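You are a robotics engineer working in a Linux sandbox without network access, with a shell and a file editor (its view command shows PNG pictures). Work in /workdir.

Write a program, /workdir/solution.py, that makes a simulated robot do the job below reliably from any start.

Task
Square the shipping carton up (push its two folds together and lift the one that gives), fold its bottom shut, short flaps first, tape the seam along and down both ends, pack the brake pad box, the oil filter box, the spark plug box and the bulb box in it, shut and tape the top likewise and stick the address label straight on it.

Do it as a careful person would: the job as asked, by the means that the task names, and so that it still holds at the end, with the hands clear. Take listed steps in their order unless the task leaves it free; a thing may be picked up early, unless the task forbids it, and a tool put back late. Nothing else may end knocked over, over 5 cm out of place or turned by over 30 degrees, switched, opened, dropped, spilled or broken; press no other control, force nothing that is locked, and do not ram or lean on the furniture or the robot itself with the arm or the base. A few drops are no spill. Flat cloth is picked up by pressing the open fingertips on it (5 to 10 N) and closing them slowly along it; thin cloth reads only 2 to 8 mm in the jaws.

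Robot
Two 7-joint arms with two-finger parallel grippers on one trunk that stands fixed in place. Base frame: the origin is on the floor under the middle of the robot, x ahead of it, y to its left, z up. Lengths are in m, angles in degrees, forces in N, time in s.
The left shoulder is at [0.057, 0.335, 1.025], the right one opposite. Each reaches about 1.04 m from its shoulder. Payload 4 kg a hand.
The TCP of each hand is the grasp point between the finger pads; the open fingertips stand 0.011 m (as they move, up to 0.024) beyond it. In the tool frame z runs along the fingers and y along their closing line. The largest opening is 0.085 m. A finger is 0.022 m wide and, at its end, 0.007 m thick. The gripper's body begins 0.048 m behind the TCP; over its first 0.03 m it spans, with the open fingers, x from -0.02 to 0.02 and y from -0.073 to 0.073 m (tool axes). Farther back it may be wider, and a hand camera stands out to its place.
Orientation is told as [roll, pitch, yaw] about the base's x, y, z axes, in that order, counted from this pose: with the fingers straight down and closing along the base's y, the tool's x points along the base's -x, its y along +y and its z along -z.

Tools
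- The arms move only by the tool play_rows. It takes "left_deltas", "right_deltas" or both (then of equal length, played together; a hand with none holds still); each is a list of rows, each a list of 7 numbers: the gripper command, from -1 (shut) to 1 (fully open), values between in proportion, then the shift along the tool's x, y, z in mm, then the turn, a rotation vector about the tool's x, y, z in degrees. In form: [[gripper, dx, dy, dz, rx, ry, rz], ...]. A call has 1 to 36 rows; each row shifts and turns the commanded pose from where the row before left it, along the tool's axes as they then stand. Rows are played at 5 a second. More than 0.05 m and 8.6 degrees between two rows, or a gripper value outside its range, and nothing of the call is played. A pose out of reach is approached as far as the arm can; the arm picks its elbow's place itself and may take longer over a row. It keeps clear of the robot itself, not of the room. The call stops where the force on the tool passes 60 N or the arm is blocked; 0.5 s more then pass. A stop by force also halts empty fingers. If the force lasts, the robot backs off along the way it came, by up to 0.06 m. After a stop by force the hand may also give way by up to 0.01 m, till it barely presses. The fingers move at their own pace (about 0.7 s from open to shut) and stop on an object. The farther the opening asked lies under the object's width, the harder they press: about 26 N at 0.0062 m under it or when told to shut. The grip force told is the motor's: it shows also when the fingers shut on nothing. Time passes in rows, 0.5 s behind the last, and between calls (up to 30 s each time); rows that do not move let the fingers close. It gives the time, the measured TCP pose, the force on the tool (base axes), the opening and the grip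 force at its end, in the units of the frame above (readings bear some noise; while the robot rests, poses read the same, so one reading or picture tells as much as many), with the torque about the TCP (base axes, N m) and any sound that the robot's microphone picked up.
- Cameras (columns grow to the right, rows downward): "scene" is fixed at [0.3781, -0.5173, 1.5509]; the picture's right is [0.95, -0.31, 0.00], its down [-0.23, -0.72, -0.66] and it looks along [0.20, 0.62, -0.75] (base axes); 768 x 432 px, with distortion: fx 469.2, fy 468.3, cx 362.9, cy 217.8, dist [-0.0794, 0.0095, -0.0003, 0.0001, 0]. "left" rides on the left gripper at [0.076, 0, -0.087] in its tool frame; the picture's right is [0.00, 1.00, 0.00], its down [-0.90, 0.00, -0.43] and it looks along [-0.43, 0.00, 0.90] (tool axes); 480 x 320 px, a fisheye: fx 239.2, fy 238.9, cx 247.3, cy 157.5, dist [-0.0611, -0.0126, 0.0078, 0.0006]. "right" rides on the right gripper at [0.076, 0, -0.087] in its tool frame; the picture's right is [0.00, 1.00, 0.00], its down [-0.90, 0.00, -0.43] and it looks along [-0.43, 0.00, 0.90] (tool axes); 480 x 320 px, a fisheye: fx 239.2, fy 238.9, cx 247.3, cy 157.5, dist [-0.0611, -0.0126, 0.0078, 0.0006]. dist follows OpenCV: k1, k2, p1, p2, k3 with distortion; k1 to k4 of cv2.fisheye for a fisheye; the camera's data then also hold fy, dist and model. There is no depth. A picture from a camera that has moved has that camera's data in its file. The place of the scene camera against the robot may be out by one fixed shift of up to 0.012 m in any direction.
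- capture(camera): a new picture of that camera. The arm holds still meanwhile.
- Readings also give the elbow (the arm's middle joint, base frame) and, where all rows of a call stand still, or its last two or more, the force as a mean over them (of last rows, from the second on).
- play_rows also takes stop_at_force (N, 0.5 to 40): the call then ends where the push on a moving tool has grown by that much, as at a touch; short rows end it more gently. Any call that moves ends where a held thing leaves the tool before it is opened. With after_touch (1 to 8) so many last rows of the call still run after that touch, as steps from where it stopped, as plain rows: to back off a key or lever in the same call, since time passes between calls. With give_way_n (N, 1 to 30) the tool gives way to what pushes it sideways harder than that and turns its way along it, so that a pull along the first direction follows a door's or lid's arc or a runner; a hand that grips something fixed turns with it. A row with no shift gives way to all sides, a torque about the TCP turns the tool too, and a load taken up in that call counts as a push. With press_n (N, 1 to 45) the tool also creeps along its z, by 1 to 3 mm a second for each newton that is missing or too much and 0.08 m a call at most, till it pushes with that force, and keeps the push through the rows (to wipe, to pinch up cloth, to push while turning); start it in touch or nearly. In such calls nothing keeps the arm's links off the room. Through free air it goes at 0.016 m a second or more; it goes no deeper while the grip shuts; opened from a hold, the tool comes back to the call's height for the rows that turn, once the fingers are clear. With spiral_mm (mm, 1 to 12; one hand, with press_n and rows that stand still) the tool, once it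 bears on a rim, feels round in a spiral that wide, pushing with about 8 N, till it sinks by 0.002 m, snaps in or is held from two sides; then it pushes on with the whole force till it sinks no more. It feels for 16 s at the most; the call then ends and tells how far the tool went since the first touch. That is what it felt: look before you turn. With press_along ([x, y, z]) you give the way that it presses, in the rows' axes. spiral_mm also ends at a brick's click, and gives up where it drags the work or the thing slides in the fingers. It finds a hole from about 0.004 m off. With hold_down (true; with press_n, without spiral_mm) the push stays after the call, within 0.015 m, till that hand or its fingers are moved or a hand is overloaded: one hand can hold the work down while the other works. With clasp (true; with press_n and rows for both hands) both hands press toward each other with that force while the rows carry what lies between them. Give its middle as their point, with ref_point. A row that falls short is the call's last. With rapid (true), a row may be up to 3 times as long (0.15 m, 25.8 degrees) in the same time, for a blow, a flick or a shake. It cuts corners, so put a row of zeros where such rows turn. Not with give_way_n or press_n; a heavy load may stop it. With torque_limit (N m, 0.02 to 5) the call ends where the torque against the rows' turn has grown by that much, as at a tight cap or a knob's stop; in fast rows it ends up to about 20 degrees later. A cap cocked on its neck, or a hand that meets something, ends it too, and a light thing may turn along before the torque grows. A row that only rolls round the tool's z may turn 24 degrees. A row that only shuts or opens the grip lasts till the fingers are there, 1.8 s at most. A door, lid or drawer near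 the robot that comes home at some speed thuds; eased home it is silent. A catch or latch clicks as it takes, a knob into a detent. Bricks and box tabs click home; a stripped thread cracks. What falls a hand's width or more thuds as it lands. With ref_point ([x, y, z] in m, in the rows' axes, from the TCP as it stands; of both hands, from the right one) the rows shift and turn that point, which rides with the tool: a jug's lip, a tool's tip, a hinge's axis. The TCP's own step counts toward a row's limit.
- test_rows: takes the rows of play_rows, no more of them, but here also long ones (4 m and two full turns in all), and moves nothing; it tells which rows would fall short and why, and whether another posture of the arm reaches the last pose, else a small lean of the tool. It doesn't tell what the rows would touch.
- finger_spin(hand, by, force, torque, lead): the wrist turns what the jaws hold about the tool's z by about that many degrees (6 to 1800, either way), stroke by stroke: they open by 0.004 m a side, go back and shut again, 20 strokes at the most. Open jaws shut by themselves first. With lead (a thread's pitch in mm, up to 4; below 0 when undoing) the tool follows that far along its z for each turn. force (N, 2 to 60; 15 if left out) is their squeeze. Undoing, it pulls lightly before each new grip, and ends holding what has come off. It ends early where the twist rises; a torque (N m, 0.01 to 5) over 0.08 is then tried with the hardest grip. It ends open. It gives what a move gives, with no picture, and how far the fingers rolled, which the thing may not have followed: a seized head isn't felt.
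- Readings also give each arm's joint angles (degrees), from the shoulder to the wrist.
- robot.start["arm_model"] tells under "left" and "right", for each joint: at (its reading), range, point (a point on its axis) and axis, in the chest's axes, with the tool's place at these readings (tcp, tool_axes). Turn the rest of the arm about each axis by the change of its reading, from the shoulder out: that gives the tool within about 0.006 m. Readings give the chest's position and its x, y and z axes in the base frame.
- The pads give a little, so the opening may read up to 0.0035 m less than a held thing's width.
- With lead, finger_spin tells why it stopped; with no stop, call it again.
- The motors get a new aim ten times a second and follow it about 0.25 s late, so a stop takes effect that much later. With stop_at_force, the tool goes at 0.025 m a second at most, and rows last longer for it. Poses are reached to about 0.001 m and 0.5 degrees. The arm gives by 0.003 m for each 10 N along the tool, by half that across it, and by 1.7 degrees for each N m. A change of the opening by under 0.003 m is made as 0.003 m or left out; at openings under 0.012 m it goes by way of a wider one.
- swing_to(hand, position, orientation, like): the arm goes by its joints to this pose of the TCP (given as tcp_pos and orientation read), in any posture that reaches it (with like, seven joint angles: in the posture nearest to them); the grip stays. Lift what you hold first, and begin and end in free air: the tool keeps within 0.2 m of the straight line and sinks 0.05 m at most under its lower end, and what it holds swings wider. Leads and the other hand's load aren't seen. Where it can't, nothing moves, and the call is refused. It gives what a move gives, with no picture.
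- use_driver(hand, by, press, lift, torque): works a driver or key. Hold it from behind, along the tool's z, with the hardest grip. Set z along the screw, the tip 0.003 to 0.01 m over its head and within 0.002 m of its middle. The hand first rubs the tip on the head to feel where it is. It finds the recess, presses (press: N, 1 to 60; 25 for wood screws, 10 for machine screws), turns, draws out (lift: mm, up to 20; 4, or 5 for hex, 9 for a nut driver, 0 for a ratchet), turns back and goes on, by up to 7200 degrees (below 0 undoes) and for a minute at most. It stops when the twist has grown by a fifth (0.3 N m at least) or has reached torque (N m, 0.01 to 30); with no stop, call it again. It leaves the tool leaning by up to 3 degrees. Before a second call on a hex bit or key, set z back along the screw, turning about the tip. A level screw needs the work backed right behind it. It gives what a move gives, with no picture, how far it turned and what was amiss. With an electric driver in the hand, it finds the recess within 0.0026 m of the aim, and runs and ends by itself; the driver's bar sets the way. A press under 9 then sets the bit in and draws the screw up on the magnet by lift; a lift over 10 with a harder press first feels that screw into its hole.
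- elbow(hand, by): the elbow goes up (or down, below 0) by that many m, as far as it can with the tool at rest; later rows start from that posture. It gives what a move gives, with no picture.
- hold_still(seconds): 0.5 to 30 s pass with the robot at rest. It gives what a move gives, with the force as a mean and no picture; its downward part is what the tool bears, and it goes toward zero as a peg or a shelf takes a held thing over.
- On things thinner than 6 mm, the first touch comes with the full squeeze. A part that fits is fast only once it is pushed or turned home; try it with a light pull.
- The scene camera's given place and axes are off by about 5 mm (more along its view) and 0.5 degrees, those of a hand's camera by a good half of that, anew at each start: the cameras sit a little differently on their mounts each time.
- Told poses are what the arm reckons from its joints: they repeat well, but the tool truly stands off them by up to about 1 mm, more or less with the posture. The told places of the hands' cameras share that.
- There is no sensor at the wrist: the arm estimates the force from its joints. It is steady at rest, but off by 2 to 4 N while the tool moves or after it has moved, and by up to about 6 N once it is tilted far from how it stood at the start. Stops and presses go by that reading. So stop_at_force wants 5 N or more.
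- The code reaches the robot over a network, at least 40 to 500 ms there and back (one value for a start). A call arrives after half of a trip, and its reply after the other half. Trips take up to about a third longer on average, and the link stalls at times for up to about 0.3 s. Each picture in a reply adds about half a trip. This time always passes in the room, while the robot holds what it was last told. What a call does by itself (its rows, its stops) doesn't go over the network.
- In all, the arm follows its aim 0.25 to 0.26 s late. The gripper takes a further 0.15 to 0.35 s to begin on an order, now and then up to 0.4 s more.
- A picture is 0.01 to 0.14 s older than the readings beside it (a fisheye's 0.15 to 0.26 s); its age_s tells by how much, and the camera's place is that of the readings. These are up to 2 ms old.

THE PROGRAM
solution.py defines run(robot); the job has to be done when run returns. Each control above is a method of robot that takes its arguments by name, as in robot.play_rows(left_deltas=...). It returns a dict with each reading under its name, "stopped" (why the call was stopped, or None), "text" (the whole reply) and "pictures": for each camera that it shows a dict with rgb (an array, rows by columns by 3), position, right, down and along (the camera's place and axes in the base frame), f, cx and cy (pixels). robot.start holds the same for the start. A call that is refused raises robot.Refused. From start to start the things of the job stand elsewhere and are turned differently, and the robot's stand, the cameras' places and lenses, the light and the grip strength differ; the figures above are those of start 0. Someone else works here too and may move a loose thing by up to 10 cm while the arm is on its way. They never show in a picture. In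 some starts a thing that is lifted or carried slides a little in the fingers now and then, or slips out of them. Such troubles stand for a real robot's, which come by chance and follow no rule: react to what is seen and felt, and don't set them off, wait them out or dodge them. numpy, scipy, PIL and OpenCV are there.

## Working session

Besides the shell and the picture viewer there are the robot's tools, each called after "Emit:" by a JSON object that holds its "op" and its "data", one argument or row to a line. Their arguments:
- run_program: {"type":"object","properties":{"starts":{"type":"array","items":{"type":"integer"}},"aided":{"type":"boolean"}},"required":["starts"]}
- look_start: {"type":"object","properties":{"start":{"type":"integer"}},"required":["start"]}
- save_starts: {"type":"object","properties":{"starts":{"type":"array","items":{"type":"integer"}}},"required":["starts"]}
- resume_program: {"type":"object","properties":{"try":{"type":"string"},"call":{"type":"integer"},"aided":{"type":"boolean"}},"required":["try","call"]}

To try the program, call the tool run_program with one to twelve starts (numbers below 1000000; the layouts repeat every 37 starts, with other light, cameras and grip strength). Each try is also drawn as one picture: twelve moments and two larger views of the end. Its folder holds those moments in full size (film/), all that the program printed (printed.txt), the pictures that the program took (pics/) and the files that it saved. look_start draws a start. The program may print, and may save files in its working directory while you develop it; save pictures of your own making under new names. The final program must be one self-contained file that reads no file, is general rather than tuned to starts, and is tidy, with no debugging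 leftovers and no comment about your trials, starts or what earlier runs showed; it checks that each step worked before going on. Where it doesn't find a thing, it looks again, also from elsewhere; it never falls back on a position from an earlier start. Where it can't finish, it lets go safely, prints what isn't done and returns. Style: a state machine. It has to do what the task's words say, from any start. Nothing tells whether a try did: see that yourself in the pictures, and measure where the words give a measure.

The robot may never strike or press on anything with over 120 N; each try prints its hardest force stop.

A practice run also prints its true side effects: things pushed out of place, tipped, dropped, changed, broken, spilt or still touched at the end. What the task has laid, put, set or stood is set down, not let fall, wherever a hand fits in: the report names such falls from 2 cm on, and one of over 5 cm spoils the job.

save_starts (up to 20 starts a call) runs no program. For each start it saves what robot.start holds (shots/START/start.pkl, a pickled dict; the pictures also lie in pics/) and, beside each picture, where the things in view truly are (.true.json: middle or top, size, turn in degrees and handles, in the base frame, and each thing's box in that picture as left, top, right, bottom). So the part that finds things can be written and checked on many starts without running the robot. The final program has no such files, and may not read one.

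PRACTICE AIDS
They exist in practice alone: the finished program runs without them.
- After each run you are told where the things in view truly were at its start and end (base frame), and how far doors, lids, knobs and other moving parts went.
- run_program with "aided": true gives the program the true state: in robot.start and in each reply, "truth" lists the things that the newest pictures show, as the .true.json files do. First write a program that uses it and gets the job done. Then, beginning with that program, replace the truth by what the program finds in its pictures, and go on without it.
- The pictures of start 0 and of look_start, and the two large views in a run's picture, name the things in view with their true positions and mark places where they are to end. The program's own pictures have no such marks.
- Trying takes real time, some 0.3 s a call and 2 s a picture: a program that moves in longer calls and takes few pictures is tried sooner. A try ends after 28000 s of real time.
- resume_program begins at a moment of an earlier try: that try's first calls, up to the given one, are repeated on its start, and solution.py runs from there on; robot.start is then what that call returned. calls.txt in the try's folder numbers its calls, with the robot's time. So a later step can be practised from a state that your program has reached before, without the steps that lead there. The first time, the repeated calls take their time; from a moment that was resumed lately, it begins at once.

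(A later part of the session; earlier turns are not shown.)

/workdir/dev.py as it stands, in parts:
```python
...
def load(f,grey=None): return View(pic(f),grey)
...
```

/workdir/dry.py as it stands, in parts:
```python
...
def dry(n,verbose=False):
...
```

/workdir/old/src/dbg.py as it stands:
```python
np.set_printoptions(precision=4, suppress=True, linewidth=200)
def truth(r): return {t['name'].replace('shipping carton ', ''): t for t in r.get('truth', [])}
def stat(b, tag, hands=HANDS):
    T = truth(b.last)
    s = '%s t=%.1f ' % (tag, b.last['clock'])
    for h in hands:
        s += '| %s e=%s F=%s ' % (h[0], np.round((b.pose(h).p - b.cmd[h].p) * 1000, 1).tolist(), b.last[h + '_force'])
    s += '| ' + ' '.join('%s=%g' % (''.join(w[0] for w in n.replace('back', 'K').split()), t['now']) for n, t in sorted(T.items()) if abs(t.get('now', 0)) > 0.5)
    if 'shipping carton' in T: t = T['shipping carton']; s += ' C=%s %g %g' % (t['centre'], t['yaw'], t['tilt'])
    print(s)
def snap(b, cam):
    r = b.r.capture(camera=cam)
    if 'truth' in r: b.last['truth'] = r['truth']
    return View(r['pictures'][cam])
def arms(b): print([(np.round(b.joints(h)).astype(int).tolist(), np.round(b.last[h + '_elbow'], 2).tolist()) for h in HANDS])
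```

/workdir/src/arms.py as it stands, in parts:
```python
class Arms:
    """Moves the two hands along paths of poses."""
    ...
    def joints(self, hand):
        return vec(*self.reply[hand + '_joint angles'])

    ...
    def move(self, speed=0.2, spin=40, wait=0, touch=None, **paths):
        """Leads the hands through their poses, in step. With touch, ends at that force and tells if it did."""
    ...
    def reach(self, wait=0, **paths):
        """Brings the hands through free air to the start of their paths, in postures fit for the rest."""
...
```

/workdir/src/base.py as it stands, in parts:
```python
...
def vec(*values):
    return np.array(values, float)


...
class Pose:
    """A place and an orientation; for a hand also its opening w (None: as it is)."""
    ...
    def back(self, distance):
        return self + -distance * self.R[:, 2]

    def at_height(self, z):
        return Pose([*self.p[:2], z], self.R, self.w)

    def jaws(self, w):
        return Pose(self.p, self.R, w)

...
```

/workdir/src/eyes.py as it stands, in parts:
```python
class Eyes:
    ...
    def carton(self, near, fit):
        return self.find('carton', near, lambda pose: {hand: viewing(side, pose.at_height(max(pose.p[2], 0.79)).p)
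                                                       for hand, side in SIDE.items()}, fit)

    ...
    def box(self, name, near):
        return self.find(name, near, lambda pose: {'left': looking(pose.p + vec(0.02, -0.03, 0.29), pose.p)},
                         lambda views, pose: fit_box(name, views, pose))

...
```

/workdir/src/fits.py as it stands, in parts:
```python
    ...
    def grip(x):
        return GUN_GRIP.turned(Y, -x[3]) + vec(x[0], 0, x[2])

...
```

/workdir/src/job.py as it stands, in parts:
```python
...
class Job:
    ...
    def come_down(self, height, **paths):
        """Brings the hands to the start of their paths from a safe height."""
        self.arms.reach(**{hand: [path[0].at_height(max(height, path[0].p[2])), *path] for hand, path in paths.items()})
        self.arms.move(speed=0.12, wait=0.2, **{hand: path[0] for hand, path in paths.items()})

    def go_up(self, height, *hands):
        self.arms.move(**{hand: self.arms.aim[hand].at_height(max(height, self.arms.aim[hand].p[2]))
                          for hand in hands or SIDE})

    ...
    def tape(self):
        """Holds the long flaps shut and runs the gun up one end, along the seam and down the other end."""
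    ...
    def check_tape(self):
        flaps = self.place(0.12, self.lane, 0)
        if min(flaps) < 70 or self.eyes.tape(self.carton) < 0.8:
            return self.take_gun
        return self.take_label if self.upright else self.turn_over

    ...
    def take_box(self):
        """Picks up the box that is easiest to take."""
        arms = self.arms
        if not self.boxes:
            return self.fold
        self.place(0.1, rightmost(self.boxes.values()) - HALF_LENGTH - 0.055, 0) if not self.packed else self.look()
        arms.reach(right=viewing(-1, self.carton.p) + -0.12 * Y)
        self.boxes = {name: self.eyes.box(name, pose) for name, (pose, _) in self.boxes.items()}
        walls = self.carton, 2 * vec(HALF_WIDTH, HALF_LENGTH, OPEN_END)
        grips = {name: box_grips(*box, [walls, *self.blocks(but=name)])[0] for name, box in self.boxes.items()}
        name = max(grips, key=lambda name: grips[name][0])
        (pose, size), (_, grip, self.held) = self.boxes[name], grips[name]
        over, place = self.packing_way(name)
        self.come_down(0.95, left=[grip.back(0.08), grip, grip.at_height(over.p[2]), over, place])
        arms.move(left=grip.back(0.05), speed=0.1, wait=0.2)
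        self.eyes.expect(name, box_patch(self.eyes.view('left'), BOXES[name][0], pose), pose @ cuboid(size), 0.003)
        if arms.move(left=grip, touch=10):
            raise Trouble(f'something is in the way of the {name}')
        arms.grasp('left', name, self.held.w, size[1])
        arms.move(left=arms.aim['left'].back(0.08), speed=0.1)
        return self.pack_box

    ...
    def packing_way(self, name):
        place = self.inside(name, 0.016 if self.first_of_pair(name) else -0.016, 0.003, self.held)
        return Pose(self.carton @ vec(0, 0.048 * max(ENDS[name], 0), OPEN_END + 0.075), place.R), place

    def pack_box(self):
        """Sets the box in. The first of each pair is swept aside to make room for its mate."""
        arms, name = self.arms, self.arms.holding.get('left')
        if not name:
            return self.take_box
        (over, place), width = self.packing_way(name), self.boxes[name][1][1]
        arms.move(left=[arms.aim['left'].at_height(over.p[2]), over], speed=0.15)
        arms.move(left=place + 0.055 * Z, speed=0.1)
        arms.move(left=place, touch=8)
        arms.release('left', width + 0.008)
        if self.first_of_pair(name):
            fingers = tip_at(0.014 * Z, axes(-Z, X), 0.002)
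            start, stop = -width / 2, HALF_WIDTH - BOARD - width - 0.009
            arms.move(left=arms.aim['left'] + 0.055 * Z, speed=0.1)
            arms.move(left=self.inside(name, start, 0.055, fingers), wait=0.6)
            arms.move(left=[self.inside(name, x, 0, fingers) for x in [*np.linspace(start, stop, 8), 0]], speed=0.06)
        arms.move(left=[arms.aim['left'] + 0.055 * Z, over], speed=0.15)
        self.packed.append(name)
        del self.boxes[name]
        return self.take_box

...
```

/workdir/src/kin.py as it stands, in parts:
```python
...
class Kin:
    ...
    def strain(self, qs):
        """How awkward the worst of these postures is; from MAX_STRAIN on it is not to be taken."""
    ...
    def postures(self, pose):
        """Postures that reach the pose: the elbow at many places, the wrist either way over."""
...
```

```bash
cd /workdir && cat src/dbg.py mk.py dev.py dry.py dryeyes.py
```

```text
# ================= development only
import json, inspect, os
np.set_printoptions(precision=3, suppress=True, linewidth=200)
def P4(p): return [round(float(v), 4) for v in (*p.p, p.yaw)]
class Spy:
    def __init__(s, r): s.r = r; s.start = r.start; s.Refused = r.Refused; s.T = {}; s.n = RESUME['call'] if RESUME else 0; s.last = r.start; s.log = open('log.jsonl', 'w'); s.note('start', {}, r.start)
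    def tag(s):
        f = inspect.currentframe(); t = []
        while f:
            if isinstance(f.f_locals.get('self'), (Job, Eyes)) and f.f_code.co_name not in ('both', 'come_down', 'go_up', 'find', 'views', 'view', '<listcomp>'): t.append('%s:%d' % (f.f_code.co_name, f.f_lineno))
            f = f.f_back
        return '/'.join(t[::-1])
    def note(s, name, kw, r):
        if 'truth' in r: s.T = {t['name'].replace('shipping carton ', ''): t for t in r['truth']}
        d = {k: v for k, v in r.items() if k not in ('pictures', 'text', 'arm_model')}
        d['tail'] = [l for l in r.get('text', '').split('\n') if not re.match(r'(left|right)(_| joints allow)|clock|chest', l)]
        d.update(n=s.n, name=name, tag=s.tag(), kw=kw)
        s.log.write(json.dumps(d, default=lambda a: np.asarray(a).tolist()) + '\n'); s.log.flush()
        if name != 'capture': s.last = r
        if r.get('stopped') or 'out of reach' in r.get('text', ''): print('  !', s.n, d['tag'], ' | '.join(d['tail'])[-150:].replace('; the commanded pose is now the measured one', ''), file=OUT)
    def __getattr__(s, name):
        def call(**kw):
            s.n += 1
            try: r = getattr(s.r, name)(**kw)
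            except s.Refused as e: s.n -= 1; s.note('refused', kw, s.last); raise
            s.note(name, kw, r); return r
        return call
    def carton(s):
        T = s.T; out = ' '.join('%s=%g' % (''.join(w[0] for w in n.replace('back', 'K').split()), t['now']) for n, t in sorted(T.items()) if abs(t.get('now', 0)) > 0.5 and n not in ('back wall', 'right wall'))
        if 'left wall' in T and 'right wall' in T:
            a, b = vec(*T['left wall']['centre']), vec(*T['right wall']['centre']); out = '%s %.1f ' % (np.round((a + b) / 2, 4).tolist(), np.degrees(np.arctan2(b[0] - a[0], a[1] - b[1]))) + out
        return out
OUT = open('out.txt', 'w', buffering=1)
_find = Eyes.find
def find(self, what, near, stations, fit, *a, **k):
    def fit2(views, near):
        r = fit(views, near); t = next((t for n, t in self.robot.T.items() if what in n and 'feeder' not in n), None)
        print('   see', self.robot.n, what, P4(r[0]), *[np.round(x, 2) if not isinstance(x, str) else x for x in r[1:]], '| true', self.robot.carton() if what == 'carton' else t and (t['centre'], t['yaw'], t['tilt'], t.get('handles', '')), file=OUT)
        return r
    return _find(self, what, near, stations, fit2, *a, **k)
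Eyes.find = find
def debug(self):
    self.robot.capture(camera='scene'); print('   dbg', self.robot.n, self.robot.carton(), file=OUT)
Eyes.debug = debug
def dump(o):
    if isinstance(o, Pose): return {'Pose': [o.p.tolist(), o.R.tolist(), o.w]}
    if isinstance(o, set): return {'set': list(o)}
    return {'arr': o.tolist()} if isinstance(o, np.ndarray) else o.item()
def undump(d): return Pose(*d['Pose']) if 'Pose' in d else np.array(d['arr']) if 'arr' in d else set(d['set']) if 'set' in d else d
def note_state(job, name):
    r = job.arms.robot
    st = dict(call=r.n, state=name, job={k: v for k, v in vars(job).items() if k not in ('arms', 'eyes')}, eyes=dict(grey=job.eyes.grey, mount=job.eyes.mount),
              arms=dict(aim=job.arms.aim, holding=job.arms.holding), room=job.arms.kin['left'].elbow_room, model=MODEL)
    open('states.jsonl', 'a').write(json.dumps(st, default=dump) + '\n')
    print('#', name, 'call', r.n, 't', r.last['clock'], file=OUT)
_astray = Patch.astray
def astray(self, faces, play):
    r = _astray(self, faces, play); print('   astray', SPY.n, round(r, 3), file=OUT); return r
Patch.astray = astray
_fgg = fit_gun_grip
def fit_gun_grip(view, hand):
    g, m = _fgg(view, hand); t = SPY.T.get('red tape gun'); out = ''
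    if t:
        I = (hand @ g.inv()).inv(); c, h = I @ t['centre'], I @ t['handles'][0]; out = 'roller err x %.0f z %.0f' % (1000 * (c[0] + 0.1395), 1000 * (c[2] + 1.49 * (c[2] - h[2])))
    print('   grip', SPY.n, (1000 * (g.p - GUN_GRIP.p)).round(1), 'droop %.1f' % -np.degrees(rotvec(g.R @ GUN_GRIP.R.T))[1], round(m, 2), out, 'F', SPY.last['right_grasp_force'], file=OUT)
    return g, m
def logged(name):
    f = getattr(Job, name)
    def state(self):
        note_state(self, name)
        if name == STOP and SPY.n > (RESUME or {}).get('call', 0): return None
        try: return f(self)
        except Trouble as e:
            import traceback; print('TROUBLE', SPY.n, e, [(f.name, f.lineno) for f in traceback.extract_tb(e.__traceback__)][1:4], file=OUT); raise
    state.__name__ = name; setattr(Job, name, state)
for _n in list(vars(Job))[list(vars(Job)).index('survey'):list(vars(Job)).index('recover')]:
    if len(inspect.signature(getattr(Job, _n)).parameters) == 1: logged(_n)
def run(robot):
    global MODEL, SPY
    MODEL = RESUME['model'] if RESUME else {k: robot.start[k] for k in ('arm_model', 'chest position', 'chest axes')}
    spy = SPY = Spy(robot); spy.start = spy.last = {**robot.start, **MODEL}
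    job = Job(spy); state = job.survey
    if RESUME:
        if any(np.linalg.norm(job.arms.pose(h).p - RESUME['arms']['aim'][h].p) > 0.006 for h in SIDE): return print('REPLAY DIVERGED')
        for o, k in ((job, 'job'), (job.eyes, 'eyes'), (job.arms, 'arms')): vars(o).update(RESUME[k])
        job.arms.kin['left'].elbow_room = RESUME['room']; state = getattr(job, RESUME['state'])
    job.work(state); note_state(job, 'end')
# mk.py [stop=STATE] [from=RUN:CALL] : builds the development solution.py
import sys,json,glob
a=dict(x.split('=') for x in sys.argv[1:])
s=''.join(open('src/%s.py'%f).read() for f in 'base kin arms paths grips cam shapes fits eyes job dbg'.split())
r='None'
if 'from' in a:
    run,call=a['from'].split(':'); L=[l for l in open(glob.glob('runs/%s/**/states.jsonl'%run,recursive=True)[0]) if json.loads(l)['call']==int(call)]
    r='json.loads(%r, object_hook=undump)'%L[-1]
s+='STOP = %r\nRESUME = %s\n'%(a.get('stop'),r)
if 'extra' in a: s+=open(a['extra']).read()
open('solution.py','w').write(s); compile(s,'solution.py','exec')
for _f in ('base','kin','cam','shapes'): exec(open('/workdir/src/%s.py'%_f).read())
import pickle, json, glob, sys, time
from PIL import Image
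np.set_printoptions(precision=4,suppress=True,linewidth=170)
def pic(f):
    d=json.load(open(f.replace('.png','.json'))); d['rgb']=np.array(Image.open(f).convert('RGB')); return d
def load(f,grey=None): return View(pic(f),grey)
def tile(ims,cols,f='/workdir/v/a.png'):
    h=max(i.shape[0] for i in ims); w=max(i.shape[1] for i in ims); rows=(len(ims)+cols-1)//cols
    W=np.zeros((rows*h,cols*w,3),np.uint8)
    for k,i in enumerate(ims):
        if i.ndim==2: i=np.dstack([i]*3)
        W[h*(k//cols):h*(k//cols)+i.shape[0],w*(k%cols):w*(k%cols)+i.shape[1]]=i
    Image.fromarray(W).save(f)
def truths(n):
    T={}
    for f in glob.glob('/workdir/shots/%d/pics/*.true.json'%n):
        for t in json.load(open(f))['things']: T[t['name']]=t
    return T
def overlay(patch,pts):
    im=np.clip(patch.view.rgb,0,255).astype(np.uint8); im[patch.mask&~grow(patch.mask,-1)]=(255,0,255)
    px=patch.view.project(pts)
    for p in px[patch.on_outline(px)]: cv2.circle(im,tuple(np.round(p).astype(int).tolist()),1,(0,255,255),-1)
    return im
def flat_true(T):
    t=T['shipping carton back wall']; yaw=np.degrees(np.arctan2(-t['axis'][1],-t['axis'][0]))
    if 0:
        d=vec(*T['shipping carton left wall']['centre'])-t['pivot']; yaw=np.degrees(np.arctan2(-d[0],d[1]))
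    return level(*t['centre'][:2],TABLE,yaw)@Pose([0.0007,0.075,0])
for _f in ('paths','grips','fits'): exec(open('/workdir/src/%s.py'%_f).read())
def undump(d): return Pose(*d['Pose']) if 'Pose' in d else np.array(d['arr']) if 'arr' in d else d
import functools
@functools.lru_cache(4)
def states(run): return [json.loads(l,object_hook=undump) for l in open('/workdir/runs/%s/states.jsonl'%run)]
import functools
@functools.lru_cache(4)
def log(run): return [json.loads(l) for l in open('/workdir/runs/%s/log.jsonl'%run)]
def shot(run,call):
    """the View of the capture with this call number"""
    caps=[d for d in log(run) if d['name']=='capture']; F=sorted(glob.glob('/workdir/runs/%s/pics/*.png'%run))[-len(caps):]
    i=[d['n'] for d in caps].index(call); cam=caps[i]['kw']['camera']; assert cam in F[i]
    if cam=='scene': return pic(F[i])['rgb']
    e=states(run)[-1]['eyes']; last=[d for d in log(run) if d['n']<call and 'left_tcp_pos' in d][-1]; v=View(pic(F[i]),e['grey'][cam],e['mount'][cam],last[cam+'_gripper_width']); v.hand=hand_pose(last,cam); v.truth={t['name']:t for t in caps[i].get('truth',[])}; return v
def rgb(run,call):
    v=shot(run,call); return v if isinstance(v,np.ndarray) else v.rgb.clip(0,255).astype(np.uint8)
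def hand_pose(d,h): return Pose(d[h+'_tcp_pos'],Rot.from_euler('xyz',d[h+'_orientation'],degrees=True).as_matrix()@FINGERS_DOWN)
import os; os.environ['OMP_NUM_THREADS']='1'
from dev import *
for _f in ('arms','eyes','job'): exec(open('/workdir/src/%s.py'%_f).read())
exec(open('/workdir/geo.py').read())
import inspect
LAY=json.load(open('layouts.json'))
class Fake:
    class Refused(Exception): pass
    def __init__(s,n):
        s.start=pickle.load(open('shots/%d/start.pkl'%n,'rb')); s.k={h:Kin(s.start,h) for h in SIDE}
        s.q={h:vec(*s.start[h+'_joint angles']) for h in SIDE}; s.t=0; s.log=[]
        s.P={h:Pose(s.start[h+'_tcp_pos'],Rot.from_euler('xyz',s.start[h+'_orientation'],degrees=True).as_matrix()@FINGERS_DOWN,OPEN) for h in SIDE}
    def rep(s):
        r={'stopped':None,'text':'','clock':s.t}
        for h in SIDE:
            r[h+'_tcp_pos']=s.P[h].p; r[h+'_orientation']=Rot.from_matrix(s.P[h].R@FINGERS_DOWN.T).as_euler('xyz',degrees=True); r[h+'_gripper_width']=s.P[h].w; r[h+'_joint angles']=s.q[h]; r[h+'_force']=[0,0,0]; r[h+'_grasp_force']=20
        return r
    def tag(s):
        f=inspect.currentframe(); t=[]
        while f:
            if isinstance(f.f_locals.get('self'),(Job,Eyes)) and f.f_code.co_name not in('both','come_down','go_up'): t.append('%s:%d'%(f.f_code.co_name,f.f_lineno) if isinstance(f.f_locals.get('self'),Job) else 'look')
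            f=f.f_back
        return ('T' if s.job.upright else 'B')+'/'.join(dict.fromkeys(t[::-1]))
    def play_rows(s,left_deltas=None,right_deltas=None,**kw):
        tag=s.tag()
        for i in range(len(left_deltas or right_deltas)):
            for h,d in zip(SIDE,(left_deltas,right_deltas)):
                if d:
                    r=d[i]; assert np.linalg.norm(r[1:4])<=50 and np.linalg.norm(r[4:])<=8.6
                    s.P[h]=s.P[h]@Pose(vec(*r[1:4])/1000,cv2.Rodrigues(np.radians(r[4:]))[0],(r[0]+1)*OPEN/2)
                    q=s.k[h].ik(s.P[h],s.q[h])
                    if q is None: raise Trouble('fake: out of reach')
                    s.q[h]=q
            s.t+=0.2; s.log.append((tag,dict(s.q),dict(s.P),False,s.ctx()))
        s.t+=0.8; return s.rep()
    def swing_to(s,hand,position,orientation,like):
        q0=s.q[hand]; tag=s.tag(); n=int(abs(like-q0).max()/8)+2; w=s.P[hand].w
        s.swings.append('%s.%s%d'%(tag.split(':')[0],hand[0],abs(like-q0).max()))
        for q in np.linspace(q0,like,n):
            s.q[hand]=q; s.P[hand]=s.k[hand].fk(q)[0].jaws(w); s.t+=0.2; s.log.append((tag,dict(s.q),dict(s.P),hand,s.ctx()))
        return s.rep()
    def ctx(s):
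        f=inspect.currentframe(); free=False
        while f: free|=f.f_code.co_name=='reach'; f=f.f_back
        return s.job.carton,dict(s.job.arms.holding),free,getattr(s.job.eyes,'form',None)
    def hold_still(s,seconds): s.t+=seconds; return s.rep()
exec(open('dryeyes.py').read())
def dry(n,verbose=False):
    global N; N=str(n); r=Fake(n); r.swings=[]; job=r.job=Job(r); st=job.survey; err=''
    try:
        while st: st=st()
    except Trouble as e:
        import traceback; err='FAIL %s %s %s'%(job.upright,[(f.name,f.lineno) for f in traceback.extract_tb(e.__traceback__)][1:4],e)
    W={}; r.k=job.arms.kin
    for tag,q,P,sw,(C,hold,free,form) in r.log:
        A={h:armpts(r.k[h],q[h]) for h in SIDE}; A2={h:np.vstack([A[h],np.linspace(P[h].back(0.15).p,P[h].back(0.05).p,5)]) for h in SIDE}
        d=cKDTree(A2['left']).query(A2['right'])[0].min()
        w=W.setdefault(tag,dict(sl=0,sr=0,aa=9,wall=9,hh=999,sw=9)); w['q']=q
        w['sl']=max(w['sl'],r.k['left'].strain([q['left']])); w['sr']=max(w['sr'],r.k['right'].strain([q['right']])); w['aa']=min(w['aa'],d)
        w['wall']=min(w['wall'],LAY[N]['wall']-max(A['left'][:,1].max()+0.05,(P['left']@hand_points(P['left'].w))[:,1].max()))
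        if d<0.2: w['hh']=min(w['hh'],gap(hp(P['left'])[::3],hp(P['right'])[::3]))
        if hold.get('right'): w['hh']=min(w['hh'],gap(P['right']@GUN_GRIP.inv()@GUNPTS[::3],hp(P['left'])[::3]),gap(P['right']@GUN_GRIP.inv()@GUNPTS[::3],A['left'])-48)
        if free and form is not None:
            for h in SIDE:
                if last[h] is P[h]: continue
                pts=np.vstack([hp(P[h])[::7],A[h]-0.045*Z])
                if hold.get(h)=='tape gun': pts=np.vstack([pts,P[h]@GUN_GRIP.inv()@GUNPTS[::5]])
                top=(C@form)[...,2].max()
                w['sw']=min(w['sw'],clearance(pts,[(C.at_height(top-0.2),(0.157 if C.p[2]>0.75 else 0.25,0.227,0.4)),(level(job.edge+0.5,0,0.315),(1,2,1))]))
        last=P
    print('== %d t=%.0f %s swings %s'%(n,r.t,err,len(r.swings)))
    for i,(tag,w) in enumerate(W.items()):
        if verbose or (i and (w['sl']>6 or w['sr']>6 or w['aa']<0.118 or w['wall']<0.015 or w['hh']<12 or w['sw']<0.02 and 'check_tape' not in tag)):
            print('   %-28s str %.1f %.1f aa %.3f hh %3.0f wall %.3f sw %.3f'%(tag,w['sl'],w['sr'],w['aa'],w['hh'],w['wall'],w['sw']),*([np.round(w['q'][h]).astype(int).tolist() for h in SIDE] if verbose else []))
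    return r
if __name__=='__main__':
    for a in sys.argv[1:]: dry(int(a.strip('v')),'v' in a); sys.stdout.flush()
class Dummy:
    def patch(self,*a): return None
gun_patch=box_patch=label_patch=lambda *a: None
def _grasp(self,hand,name,w,width): self.move(**{hand:self.aim[hand].jaws(w)}); self.holding[hand]=name
Arms.grasp=_grasp
_pause=Arms.pause
def pause(self,s): _pause(self,s); e=self.robot.job.eyes; e.shear=90; e.flaps=(50,90,50,90) if s<10 else (0,0,0,0)
Arms.pause=pause
class Eyes(Eyes):
    shear=2; was=False
    def view(self,h): return Dummy()
    def expect(self,*a): pass
    def survey(self):
        L=LAY[N]; C=level(*L['flat']); flat=level(L['edge']+0.16,C.p[1],TABLE)
        for q in (False,True): self.views(**{hand: surveying(side, flat.p, q) for hand, side in SIDE.items()})
        return L['edge'],C,level(*L['gun']),level(*L['label']),{k:(level(*v),BOXES[k][1]) for k,v in L['boxes'].items()}
    def find(self,what,near,stations,fit):
        if self.robot.job.upright!=self.was: self.was=True; self.flaps=(0,0,0,0)
        if fit is fit_lying: self.form=lying_shape(self.shear)
        if fit is fit_standing: self.form=carton_shape(self.flaps)
        self.views(**stations(near))
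        return near,([self.shear] if fit is fit_lying else self.flaps if fit is fit_standing else BOXES[what][1] if what in BOXES else ())
    def gun_grip(self): self.flaps=(90,)*4; return GUN_GRIP.turned(Y,-float(os.environ.get('DROOP',0)))
    def tape(self,carton): self.views(**{hand: carton @ facing_end(side) for hand, side in SIDE.items()}); return 1
```

```bash
cd /workdir && (python3 dry.py 32 & python3 dry.py 33; wait); python3 - <<'E'
import json
L=json.load(open('layouts.json'))
for k in sorted(L,key=lambda k:L[k]['edge']):
    l=L[k]; print(k,round(l['edge'],3),round(l['wall'],3),{n[:3]:[round(v,2) for v in b[:2]]+[round(b[3])] for n,b in l['boxes'].items()})
E
```

```text
== 32 t=403 FAIL True [('take_box', 248), ('come_down', 22), ('reach', 98)] the work is out of the left arm's reach swings 4
== 33 t=671  swings 17
   Bstand:137/roll:58           str 6.8 0.1 aa 0.409 hh 999 wall 0.041 sw 9.000
   Ttake_box:242/look           str 0.2 0.1 aa 0.447 hh 999 wall 0.126 sw 0.016
   Ttake_label:293/look:36/look str 0.5 1.3 aa 0.337 hh 999 wall 0.137 sw 0.000
33 0.416 0.56 {'bra': [0.51, 0.27, 1], 'oil': [0.5, 0.37, -76], 'spa': [0.63, 0.28, 176], 'bul': [0.6, 0.38, -113]}
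6 0.426 0.532 {'bra': [0.49, 0.27, 7], 'oil': [0.52, 0.39, -113], 'spa': [0.61, 0.23, 174], 'bul': [0.61, 0.37, -66]}
16 0.426 0.494 {'bra': [0.51, 0.21, -60], 'oil': [0.53, 0.35, -93], 'spa': [0.62, 0.17, 16], 'bul': [0.62, 0.29, -67]}
17 0.426 0.604 {'bra': [0.49, 0.29, -82], 'oil': [0.54, 0.4, -90], 'spa': [0.62, 0.33, -128], 'bul': [0.62, 0.43, -69]}
19 0.426 0.488 {'bra': [0.5, 0.23, 28], 'oil': [0.52, 0.35, -110], 'spa': [0.6, 0.18, -106], 'bul': [0.61, 0.34, -71]}
21 0.426 0.55 {'bra': [0.49, 0.21, 176], 'oil': [0.5, 0.38, -83], 'spa': [0.62, 0.23, 116], 'bul': [0.61, 0.36, -80]}
22 0.426 0.49 {'bra': [0.51, 0.21, -8], 'oil': [0.5, 0.31, -93], 'spa': [0.6, 0.23, -99], 'bul': [0.6, 0.34, -71]}
27 0.426 0.498 {'bra': [0.5, 0.17, -166], 'oil': [0.51, 0.3, -110], 'spa': [0.63, 0.23, -80], 'bul': [0.61, 0.36, -93]}
29 0.426 0.494 {'bra': [0.48, 0.18, 145], 'oil': [0.51, 0.32, -113], 'spa': [0.59, 0.22, -141], 'bul': [0.6, 0.34, -75]}
31 0.426 0.49 {'bra': [0.48, 0.24, -22], 'oil': [0.52, 0.34, -102], 'spa': [0.59, 0.23, -73], 'bul': [0.61, 0.34, -81]}
34 0.426 0.498 {'bra': [0.53, 0.23, -92], 'oil': [0.5, 0.34, -75], 'spa': [0.62, 0.24, 160], 'bul': [0.6, 0.38, -75]}
0 0.428 0.488 {'bra': [0.49, 0.21, -76], 'oil': [0.53, 0.33, -80], 'spa': [0.59, 0.22, -47], 'bul': [0.61, 0.36, -68]}
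2 0.428 0.484 {'bra': [0.5, 0.23, -107], 'oil': [0.51, 0.33, -103], 'spa': [0.6, 0.23, -106], 'bul': [0.6, 0.34, -81]}
3 0.428 0.486 {'bra': [0.52, 0.21, 115], 'oil': [0.52, 0.36, -137], 'spa': [0.63, 0.2, 84], 'bul': [0.6, 0.31, -85]}
9 0.428 0.494 {'bra': [0.51, 0.23, -69], 'oil': [0.51, 0.36, -127], 'spa': [0.61, 0.21, 168], 'bul': [0.61, 0.37, -118]}
10 0.428 0.506 {'bra': [0.52, 0.21, -90], 'oil': [0.52, 0.34, -102], 'spa': [0.6, 0.21, -90], 'bul': [0.61, 0.34, -81]}
12 0.428 0.482 {'bra': [0.5, 0.24, -85], 'oil': [0.52, 0.35, -108], 'spa': [0.61, 0.23, 110], 'bul': [0.59, 0.37, -87]}
18 0.428 0.504 {'bra': [0.51, 0.2, -81], 'oil': [0.54, 0.33, -100], 'spa': [0.61, 0.2, -68], 'bul': [0.62, 0.35, -82]}
20 0.428 0.484 {'bra': [0.52, 0.22, -17], 'oil': [0.51, 0.33, -95], 'spa': [0.61, 0.24, -83], 'bul': [0.6, 0.37, -89]}
24 0.428 0.496 {'bra': [0.5, 0.23, -72], 'oil': [0.51, 0.35, -104], 'spa': [0.61, 0.21, -68], 'bul': [0.61, 0.36, -95]}
25 0.428 0.502 {'bra': [0.5, 0.21, -57], 'oil': [0.5, 0.34, -108], 'spa': [0.62, 0.21, -95], 'bul': [0.59, 0.33, -81]}
26 0.428 0.5 {'bra': [0.51, 0.24, 26], 'oil': [0.51, 0.35, -128], 'spa': [0.61, 0.18, -67], 'bul': [0.61, 0.34, -103]}
30 0.428 0.502 {'bra': [0.54, 0.2, 104], 'oil': [0.52, 0.33, -78], 'spa': [0.62, 0.17, -87], 'bul': [0.61, 0.34, -80]}
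36 0.428 0.484 {'bra': [0.49, 0.2, -101], 'oil': [0.54, 0.31, -102], 'spa': [0.58, 0.2, -176], 'bul': [0.62, 0.34, -80]}
1 0.43 0.496 {'bra': [0.5, 0.22, -23], 'oil': [0.52, 0.36, -110], 'spa': [0.61, 0.19, -41], 'bul': [0.61, 0.29, -96]}
14 0.43 0.498 {'bra': [0.51, 0.24, -91], 'oil': [0.52, 0.36, -85], 'spa': [0.61, 0.23, 170], 'bul': [0.62, 0.34, -89]}
23 0.43 0.5 {'bra': [0.51, 0.23, -71], 'oil': [0.52, 0.33, -102], 'spa': [0.61, 0.24, 149], 'bul': [0.62, 0.38, -69]}
28 0.43 0.484 {'bra': [0.51, 0.23, 33], 'oil': [0.51, 0.35, -87], 'spa': [0.62, 0.25, 178], 'bul': [0.6, 0.38, -73]}
35 0.43 0.494 {'bra': [0.5, 0.21, -27], 'oil': [0.53, 0.33, -104], 'spa': [0.61, 0.19, 81], 'bul': [0.6, 0.31, -98]}
5 0.434 0.496 {'bra': [0.49, 0.23, 143], 'oil': [0.52, 0.34, -102], 'spa': [0.6, 0.21, -90], 'bul': [0.61, 0.34, -81]}
13 0.472 0.494 {'bra': [0.54, 0.23, -45], 'oil': [0.57, 0.35, -72], 'spa': [0.65, 0.24, -91], 'bul': [0.66, 0.36, -89]}
4 0.474 0.504 {'bra': [0.57, 0.21, -112], 'oil': [0.58, 0.34, -110], 'spa': [0.68, 0.23, 41], 'bul': [0.66, 0.34, -76]}
7 0.476 0.502 {'bra': [0.55, 0.18, 86], 'oil': [0.56, 0.35, -84], 'spa': [0.64, 0.21, -81], 'bul': [0.65, 0.34, -99]}
11 0.48 0.498 {'bra': [0.56, 0.23, -163], 'oil': [0.56, 0.32, -97], 'spa': [0.67, 0.24, -147], 'bul': [0.64, 0.35, -86]}
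15 0.48 0.492 {'bra': [0.56, 0.2, 25], 'oil': [0.57, 0.35, -89], 'spa': [0.67, 0.23, -59], 'bul': [0.65, 0.34, -74]}
8 0.486 0.534 {'bra': [0.54, 0.27, -85], 'oil': [0.58, 0.39, -110], 'spa': [0.67, 0.28, 4], 'bul': [0.66, 0.37, -81]}
32 0.534 0.498 {'bra': [0.64, 0.22, 91], 'oil': [0.61, 0.33, -112], 'spa': [0.72, 0.2, -71], 'bul': [0.72, 0.38, -81]}
```

```bash
cd /workdir && python3 - <<'E'
import re
s=open('src/job.py').read()
s=s.replace("""        self.come_down(0.95, left=[grip.back(0.08), grip, grip.at_height(over.p[2]), over, place])
        arms.move(left=grip.back(0.05), speed=0.1, wait=0.2)
""","""        aloft = Pose([min(grip.p[0], over.p[0] + 0.04), grip.back(0.08).p[1], over.p[2]], grip.R, grip.w)
        arms.reach(left=[aloft, grip.back(0.08), grip, aloft, over, place])
        arms.move(left=[grip.back(0.08), grip.back(0.05)], speed=0.12, wait=0.2)
""")
s=s.replace("""        arms.move(left=arms.aim['left'].back(0.08), speed=0.1)
        return self.pack_box""","""        arms.move(left=[arms.aim['left'].back(0.08), aloft.jaws(None)], speed=0.12)
        return self.pack_box""")
s=s.replace("""        arms.move(left=[arms.aim['left'].at_height(over.p[2]), over], speed=0.15)
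""","""        arms.move(left=over, speed=0.15)
""")
s=s.replace("""        if min(flaps) < 70 or self.eyes.tape(self.carton) < 0.8:
            return self.take_gun
""","""        covered = self.eyes.tape(self.carton)
        self.go_up(self.carton.p[2] + 0.22)
        if min(flaps) < 70 or covered < 0.8:
            return self.take_gun
""")
open('src/job.py','w').write(s)
s=open('src/eyes.py').read()
s=s.replace("vec(0.02, -0.03, 0.29)","vec(0.02, -0.03, 0.31)")
open('src/eyes.py','w').write(s)
E
(python3 dry.py 32 8 & python3 dry.py 33 17; wait)
```

```text
== 32 t=403 FAIL True [('take_box', 251), ('reach', 98), ('ease', 110)] the work is out of the left arm's reach swings 4
== 33 t=669  swings 16
   Bstand:137/roll:58           str 6.8 0.1 aa 0.409 hh 999 wall 0.041 sw 9.000
== 8 t=644  swings 8
== 17 t=638  swings 10
```

```bash
cd /workdir && cat > t.py <<'E'
exec(open('dry.py').read().split("if __name__")[0])
_e=Arms.ease
def ease(self,hand,path,b):
    try: return _e(self,hand,path,b)
    except Trouble:
        k=self.kin[hand]
        print('room',k.elbow_room,self.joints(hand))
        for P in path:
            qs=k.postures(P); print(P.p,P.R[:,2],P.yaw,len(qs),min([k.strain([q]) for q in qs],default=None),np.linalg.norm(P.back(0.31).p-k.points[1]))
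        raise
Arms.ease=ease
dry(32)
E
python3 t.py
```

```text
room 0.357 [ 27.9512  39.1466  18.6048  72.8697  -1.2672  49.5684 -13.6747]
[0.674  0.2234 0.9893] [ 0.  0. -1.] -71.0 35 9.629177135830911e-05 0.6792186348951645
[0.7153 0.2234 0.8478] [ 0.  0. -1.] -71.0 37 7.284721706419431e-06 0.6752003207582383
[0.7153 0.2234 0.7678] [ 0.  0. -1.] -71.0 33 3.4789615027541973e-06 0.6640950532533892
[0.674  0.2234 0.9893] [ 0.  0. -1.] -71.0 35 9.629177135830911e-05 0.6792186348951645
[ 0.634  -0.0089  0.9893] [-0.067   0.     -0.9978] 90.0 0 None 0.73715086259202
[ 0.6199 -0.0774  0.7777] [-0.067   0.     -0.9978] 90.0 36 0.7995772690688389 0.7123801188440008
== 32 t=403 FAIL True [('take_box', 251), ('reach', 98), ('ease', 4)] the work is out of the left arm's reach swings 4
```

```bash
cd /workdir && sed -i 's/vec(0, 0.048 \* max(ENDS\[name\], 0), OPEN_END + 0.075)/vec(0, 0.035, OPEN_END + 0.07)/' src/job.py && (python3 dry.py 32 8 & python3 dry.py 15 11; wait); python3 mk.py
```

```text
== 32 t=649  swings 8
== 15 t=640  swings 9
== 8 t=643  swings 8
== 11 t=649  swings 10
```

Emit:
{"op": "run_program", "data": {
  "starts": [8,9,10,32],
  "aided": true
}}

```text
start 8: the program ran to its end; ended at 800 s after 381 calls; force stops 0; side effects: none; picture: runs/050_start8/film.png
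truly, at the start (base frame, m): shipping carton middle [0.624, 0.096, 0.742], turned -90.0 degrees; brake pad box middle [0.543, 0.268, 0.755], turned -85.0 degrees; shipping carton inside top [0.582, 0.096, 0.818], turned -90.0 degrees; oil filter box middle [0.584, 0.394, 0.764], turned -110.0 degrees; spark plug box middle [0.671, 0.281, 0.753], turned 4.0 degrees; bulb box middle [0.66, 0.372, 0.759], turned -81.0 degrees; address label middle [0.818, 0.258, 0.815], turned -80.0 degrees; shipping carton back bottom flap middle [0.537, -0.054, 0.751], turned to 0.0 degrees (shut 90.0, open 0.0); shipping carton right bottom flap middle [0.541, -0.089, 0.744], turned to -0.0 degrees (shut 90.0, open 0.0); shipping carton front bottom flap middle [0.538, 0.096, 0.742], turned to 0.0 degrees (shut 90.0, open 0.0); shipping carton left bottom flap middle [0.542, 0.131, 0.748], turned to 0.0 degrees (shut 90.0, open 0.0); shipping carton back wall middle [0.623, -0.054, 0.751], turned to 178.0 degrees (shut 90.0, open 0.0); shipping carton right wall middle [0.623, -0.09, 0.744], turned to 2.0 degrees (shut 90.0, open 0.0); shipping carton left wall middle [0.625, 0.131, 0.748], turned to 2.0 degrees (shut 90.0, open 0.0); label feeder middle [0.821, 0.258, 0.777], turned -80.0 degrees; shipping carton back top flap middle [0.71, -0.055, 0.751], turned to 0.0 degrees (shut 90.0, open 0.0)
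truly, at the end (base frame, m): shipping carton middle [0.677, -0.037, 0.79], turned -90.0 degrees; address label middle [0.641, -0.039, 0.84], turned -180.0 degrees; shipping carton right top flap middle [0.6, -0.11, 0.834], turned to 90.0 degrees (shut 90.0, open 0.0); shipping carton left top flap middle [0.6, 0.037, 0.834], turned to 90.0 degrees (shut 90.0, open 0.0); shipping carton back top flap middle [0.561, -0.036, 0.838], turned to 90.2 degrees (shut 90.0, open 0.0); shipping carton right wall middle [0.599, -0.149, 0.79], turned to 90.0 degrees (shut 90.0, open 0.0); shipping carton left wall middle [0.6, 0.075, 0.79], turned to 90.0 degrees (shut 90.0, open 0.0); shipping carton front top flap middle [0.638, -0.037, 0.838], turned to 90.3 degrees (shut 90.0, open 0.0); shipping carton back wall middle [0.523, -0.036, 0.79], turned to 90.0 degrees (shut 90.0, open 0.0); red tape gun middle [0.684, -0.322, 0.769], turned -5.0 degrees; label feeder middle [0.807, 0.257, 0.777], turned -79.0 degrees
truly, parts that move: shipping carton back bottom flap turns from 90 (shut) to 0 (open) degrees: 0 at the start, 0 to 90.3 on the way, 90 at the end; shipping carton right bottom flap turns from 90 (shut) to 0 (open) degrees: -0 at the start, -0 to 93.8 on the way, 89.7 at the end; shipping carton front bottom flap turns from 90 (shut) to 0 (open) degrees: 0 at the start, 0 to 90.3 on the way, 90 at the end; shipping carton left bottom flap turns from 90 (shut) to 0 (open) degrees: 0 at the start, 0 to 105.1 on the way, 89.7 at the end; shipping carton back wall turns from 90 (shut) to 0 (open) degrees: 178 at the start, 47.1 to 178 on the way, 90 at the end; shipping carton right wall turns from 90 (shut) to 0 (open) degrees: 2 at the start, 2 to 132.9 on the way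, 90 at the end; shipping carton left wall turns from 90 (shut) to 0 (open) degrees: 2 at the start, 2 to 132.9 on the way, 90 at the end; shipping carton back top flap turns from 90 (shut) to 0 (open) degrees: 0 at the start, -9.3 to 90.3 on the way, 90.2 at the end
take_box: the bulb box is not where it was

start 9: the program ran to its end; ended at 771 s after 354 calls; force stops 0; side effects: none; picture: runs/050_start9/film.png
truly, at the start (base frame, m): shipping carton middle [0.586, 0.041, 0.742], turned -96.0 degrees; brake pad box middle [0.507, 0.235, 0.755], turned -69.0 degrees; shipping carton inside top [0.544, 0.045, 0.818], turned -96.0 degrees; oil filter box middle [0.509, 0.357, 0.764], turned -127.0 degrees; spark plug box middle [0.609, 0.214, 0.753], turned 168.0 degrees; bulb box middle [0.606, 0.368, 0.759], turned -118.0 degrees; address label middle [0.778, 0.213, 0.815], turned -120.0 degrees; shipping carton back bottom flap middle [0.484, -0.099, 0.751], turned to 0.0 degrees (shut 90.0, open 0.0); shipping carton right bottom flap middle [0.484, -0.134, 0.744], turned to -0.0 degrees (shut 90.0, open 0.0); shipping carton front bottom flap middle [0.5, 0.05, 0.742], turned to 0.0 degrees (shut 90.0, open 0.0); shipping carton left bottom flap middle [0.508, 0.085, 0.748], turned to 0.0 degrees (shut 90.0, open 0.0); shipping carton back wall middle [0.57, -0.108, 0.751], turned to 178.0 degrees (shut 90.0, open 0.0); shipping carton right wall middle [0.566, -0.143, 0.744], turned to 2.0 degrees (shut 90.0, open 0.0); shipping carton left wall middle [0.59, 0.076, 0.748], turned to 2.0 degrees (shut 90.0, open 0.0); shipping carton back top flap middle [0.656, -0.117, 0.751], turned to 0.0 degrees (shut 90.0, open 0.0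); shipping carton right top flap middle [0.648, -0.152, 0.744], turned to -0.0 degrees (shut 90.0, open 0.0)
truly, at the end (base frame, m): address label middle [0.585, -0.088, 0.84], turned -179.0 degrees; shipping carton left top flap middle [0.543, -0.012, 0.834], turned to 90.0 degrees (shut 90.0, open 0.0); shipping carton right top flap middle [0.543, -0.159, 0.834], turned to 90.0 degrees (shut 90.0, open 0.0); shipping carton back top flap middle [0.504, -0.085, 0.838], turned to 90.2 degrees (shut 90.0, open 0.0); shipping carton right wall middle [0.542, -0.197, 0.79], turned to 89.9 degrees (shut 90.0, open 0.0); shipping carton left wall middle [0.543, 0.027, 0.79], turned to 89.9 degrees (shut 90.0, open 0.0); shipping carton front top flap middle [0.582, -0.085, 0.838], turned to 90.3 degrees (shut 90.0, open 0.0); shipping carton back wall middle [0.466, -0.085, 0.79], turned to 90.1 degrees (shut 90.0, open 0.0); red tape gun middle [0.677, -0.365, 0.769], turned -9.0 degrees; label feeder middle [0.769, 0.217, 0.777], turned -119.0 degrees
truly, parts that move: shipping carton back bottom flap turns from 90 (shut) to 0 (open) degrees: 0 at the start, 0 to 90.3 on the way, 90 at the end; shipping carton right bottom flap turns from 90 (shut) to 0 (open) degrees: -0 at the start, -0 to 94.2 on the way, 89.7 at the end; shipping carton front bottom flap turns from 90 (shut) to 0 (open) degrees: 0 at the start, 0 to 90.3 on the way, 90 at the end; shipping carton left bottom flap turns from 90 (shut) to 0 (open) degrees: 0 at the start, 0 to 104.6 on the way, 89.7 at the end; shipping carton back wall turns from 90 (shut) to 0 (open) degrees: 178 at the start, 46.6 to 178 on the way, 90.1 at the end; shipping carton right wall turns from 90 (shut) to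 0 (open) degrees: 2 at the start, 2 to 133.4 on the way, 89.9 at the end; shipping carton left wall turns from 90 (shut) to 0 (open) degrees: 2 at the start, 2 to 133.4 on the way, 89.9 at the end; shipping carton back top flap turns from 90 (shut) to 0 (open) degrees: 0 at the start, -1.5 to 90.3 on the way, 90.2 at the end

start 10: the program ran to its end; ended at 822 s after 374 calls; force stops 0; side effects: none; picture: runs/050_start10/film.png
truly, at the start (base frame, m): brake pad box middle [0.515, 0.215, 0.755], turned -90.0 degrees; shipping carton inside top [0.572, 0.01, 0.818], turned -90.0 degrees; oil filter box middle [0.52, 0.335, 0.764], turned -102.0 degrees; spark plug box middle [0.605, 0.215, 0.753], turned -90.0 degrees; bulb box middle [0.61, 0.335, 0.759], turned -81.0 degrees; address label middle [0.762, 0.255, 0.815], turned -90.0 degrees; shipping carton back bottom flap middle [0.528, -0.14, 0.751], turned to 0.0 degrees (shut 90.0, open 0.0); shipping carton right bottom flap middle [0.532, -0.175, 0.744], turned to -0.0 degrees (shut 90.0, open 0.0); shipping carton front bottom flap middle [0.528, 0.01, 0.742], turned to 0.0 degrees (shut 90.0, open 0.0); shipping carton back wall middle [0.614, -0.14, 0.751], turned to 178.0 degrees (shut 90.0, open 0.0); shipping carton left bottom flap middle [0.532, 0.045, 0.748], turned to 0.0 degrees (shut 90.0, open 0.0); shipping carton right wall middle [0.614, -0.175, 0.744], turned to 2.0 degrees (shut 90.0, open 0.0); shipping carton left wall middle [0.615, 0.045, 0.748], turned to 2.0 degrees (shut 90.0, open 0.0); shipping carton back top flap middle [0.701, -0.14, 0.751], turned to 0.0 degrees (shut 90.0, open 0.0); shipping carton right top flap middle [0.697, -0.175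, 0.744], turned to -0.0 degrees (shut 90.0, open 0.0); shipping carton front top flap middle [0.701, 0.01, 0.742], turned to 0.0 degrees (shut 90.0, open 0.0)
truly, at the end (base frame, m): shipping carton middle [0.62, -0.081, 0.79], turned -90.0 degrees; address label middle [0.584, -0.085, 0.84], turned 180.0 degrees; shipping carton right top flap middle [0.543, -0.155, 0.834], turned to 90.0 degrees (shut 90.0, open 0.0); shipping carton left top flap middle [0.544, -0.007, 0.834], turned to 90.0 degrees (shut 90.0, open 0.0); shipping carton back top flap middle [0.505, -0.081, 0.838], turned to 90.2 degrees (shut 90.0, open 0.0); shipping carton right wall middle [0.543, -0.193, 0.79], turned to 89.8 degrees (shut 90.0, open 0.0); shipping carton left wall middle [0.544, 0.031, 0.79], turned to 89.8 degrees (shut 90.0, open 0.0); shipping carton front top flap middle [0.582, -0.081, 0.838], turned to 90.3 degrees (shut 90.0, open 0.0); shipping carton back wall middle [0.467, -0.081, 0.79], turned to 90.2 degrees (shut 90.0, open 0.0); red tape gun middle [0.641, -0.399, 0.769], turned 0.0 degrees; label feeder middle [0.751, 0.255, 0.777], turned -90.0 degrees
truly, parts that move: shipping carton back bottom flap turns from 90 (shut) to 0 (open) degrees: 0 at the start, 0 to 90.3 on the way, 90 at the end; shipping carton right bottom flap turns from 90 (shut) to 0 (open) degrees: -0 at the start, -0 to 95.3 on the way, 89.7 at the end; shipping carton front bottom flap turns from 90 (shut) to 0 (open) degrees: 0 at the start, 0 to 90.3 on the way, 90 at the end; shipping carton back wall turns from 90 (shut) to 0 (open) degrees: 178 at the start, 47.4 to 178 on the way, 90.2 at the end; shipping carton left bottom flap turns from 90 (shut) to 0 (open) degrees: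 0 at the start, 0 to 105.1 on the way, 89.7 at the end; shipping carton right wall turns from 90 (shut) to 0 (open) degrees: 2 at the start, 2 to 132.6 on the way, 89.8 at the end; shipping carton left wall turns from 90 (shut) to 0 (open) degrees: 2 at the start, 2 to 132.6 on the way, 89.8 at the end; shipping carton back top flap turns from 90 (shut) to 0 (open) degrees: 0 at the start, -10.6 to 90.3 on the way, 90.2 at the end
take_box: the oil filter box is not where it was

start 32: the program ran to its end; ended at 470 s after 227 calls; force stops 0; side effects: none; picture: runs/050_start32/film.png
truly, at the start (base frame, m): brake pad box middle [0.64, 0.22, 0.755], turned 91.0 degrees; shipping carton inside top [0.649, 0.027, 0.818], turned -100.0 degrees; oil filter box middle [0.615, 0.332, 0.764], turned -112.0 degrees; spark plug box middle [0.722, 0.204, 0.753], turned -71.0 degrees; bulb box middle [0.719, 0.377, 0.759], turned -81.0 degrees; address label middle [0.861, 0.202, 0.815], turned -108.0 degrees; shipping carton back bottom flap middle [0.58, -0.113, 0.751], turned to 0.0 degrees (shut 90.0, open 0.0); door middle [0.101, 0.522, 0.999], turned to 0.0 degrees (shut 0.0, open 100.0); shipping carton right bottom flap middle [0.577, -0.148, 0.744], turned to -0.0 degrees (shut 90.0, open 0.0); shipping carton left bottom flap middle [0.616, 0.069, 0.748], turned to 0.0 degrees (shut 90.0, open 0.0)
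truly, at the end (base frame, m): shipping carton middle [0.725, -0.01, 0.79], turned -90.0 degrees; brake pad box middle [0.64, 0.22, 0.755], turned 91.0 degrees; shipping carton inside top [0.648, -0.009, 0.748], turned -90.0 degrees; oil filter box middle [0.668, -0.062, 0.771], turned -2.0 degrees; spark plug box middle [0.722, 0.204, 0.753], turned -71.0 degrees; bulb box middle [0.703, 0.036, 0.766], turned -90.0 degrees; address label middle [0.861, 0.202, 0.815], turned -108.0 degrees; shipping carton left top flap middle [0.649, 0.103, 0.872], turned to -0.0 degrees (shut 90.0, open 0.0); shipping carton front top flap middle [0.725, -0.01, 0.876], turned to 0.1 degrees (shut 90.0, open 0.0); shipping carton right top flap middle [0.648, -0.121, 0.872], turned to -0.0 degrees (shut 90.0, open 0.0); shipping carton left wall middle [0.649, 0.103, 0.79], turned to 89.9 degrees (shut 90.0, open 0.0); shipping carton back top flap middle [0.571, -0.009, 0.876], turned to -1.4 degrees (shut 90.0, open 0.0); label feeder middle [0.864, 0.201, 0.777], turned -108.0 degrees; shipping carton left bottom flap middle [0.649, 0.064, 0.746], turned to 89.9 degrees (shut 90.0, open 0.0); shipping carton right wall middle [0.647, -0.121, 0.79], turned to 89.9 degrees (shut 90.0, open 0.0); shipping carton back wall middle [0.572, -0.009, 0.79], turned to 90.1 degrees (shut 90.0, open 0.0)
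truly, parts that move: shipping carton back bottom flap turns from 90 (shut) to 0 (open) degrees: 0 at the start, 0 to 90.3 on the way, 90.2 at the end; door turns from 0 (shut) to 100 (open) degrees: 0 at the start, 0 to 0 on the way, 0 at the end; shipping carton right bottom flap turns from 90 (shut) to 0 (open) degrees: -0 at the start, -0 to 92.6 on the way, 89.9 at the end; shipping carton left bottom flap turns from 90 (shut) to 0 (open) degrees: 0 at the start, 0 to 104.6 on the way, 89.9 at the end; shipping carton right top flap turns from 90 (shut) to 0 (open) degrees: -0 at the start, -0 to -0 on the way, -0 at the end; shipping carton back top flap turns from 90 (shut) to 0 (open) degrees: 0 at the start, -7.3 to 2.5 on the way, -1.4 at the end; shipping carton right wall turns from 90 (shut) to 0 (open) degrees: 2 at the start, 2 to 132.3 on the way, 89.9 at the end; shipping carton back wall turns from 90 (shut) to 0 (open) degrees: 178 at the start, 47.7 to 178 on the way, 90.1 at the end
take_box: the work is out of the left arm's reach
take_box: the work is out of the left arm's reach
take_box: the work is out of the left arm's reach
Not done: the job from the step "take_box" on.
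```

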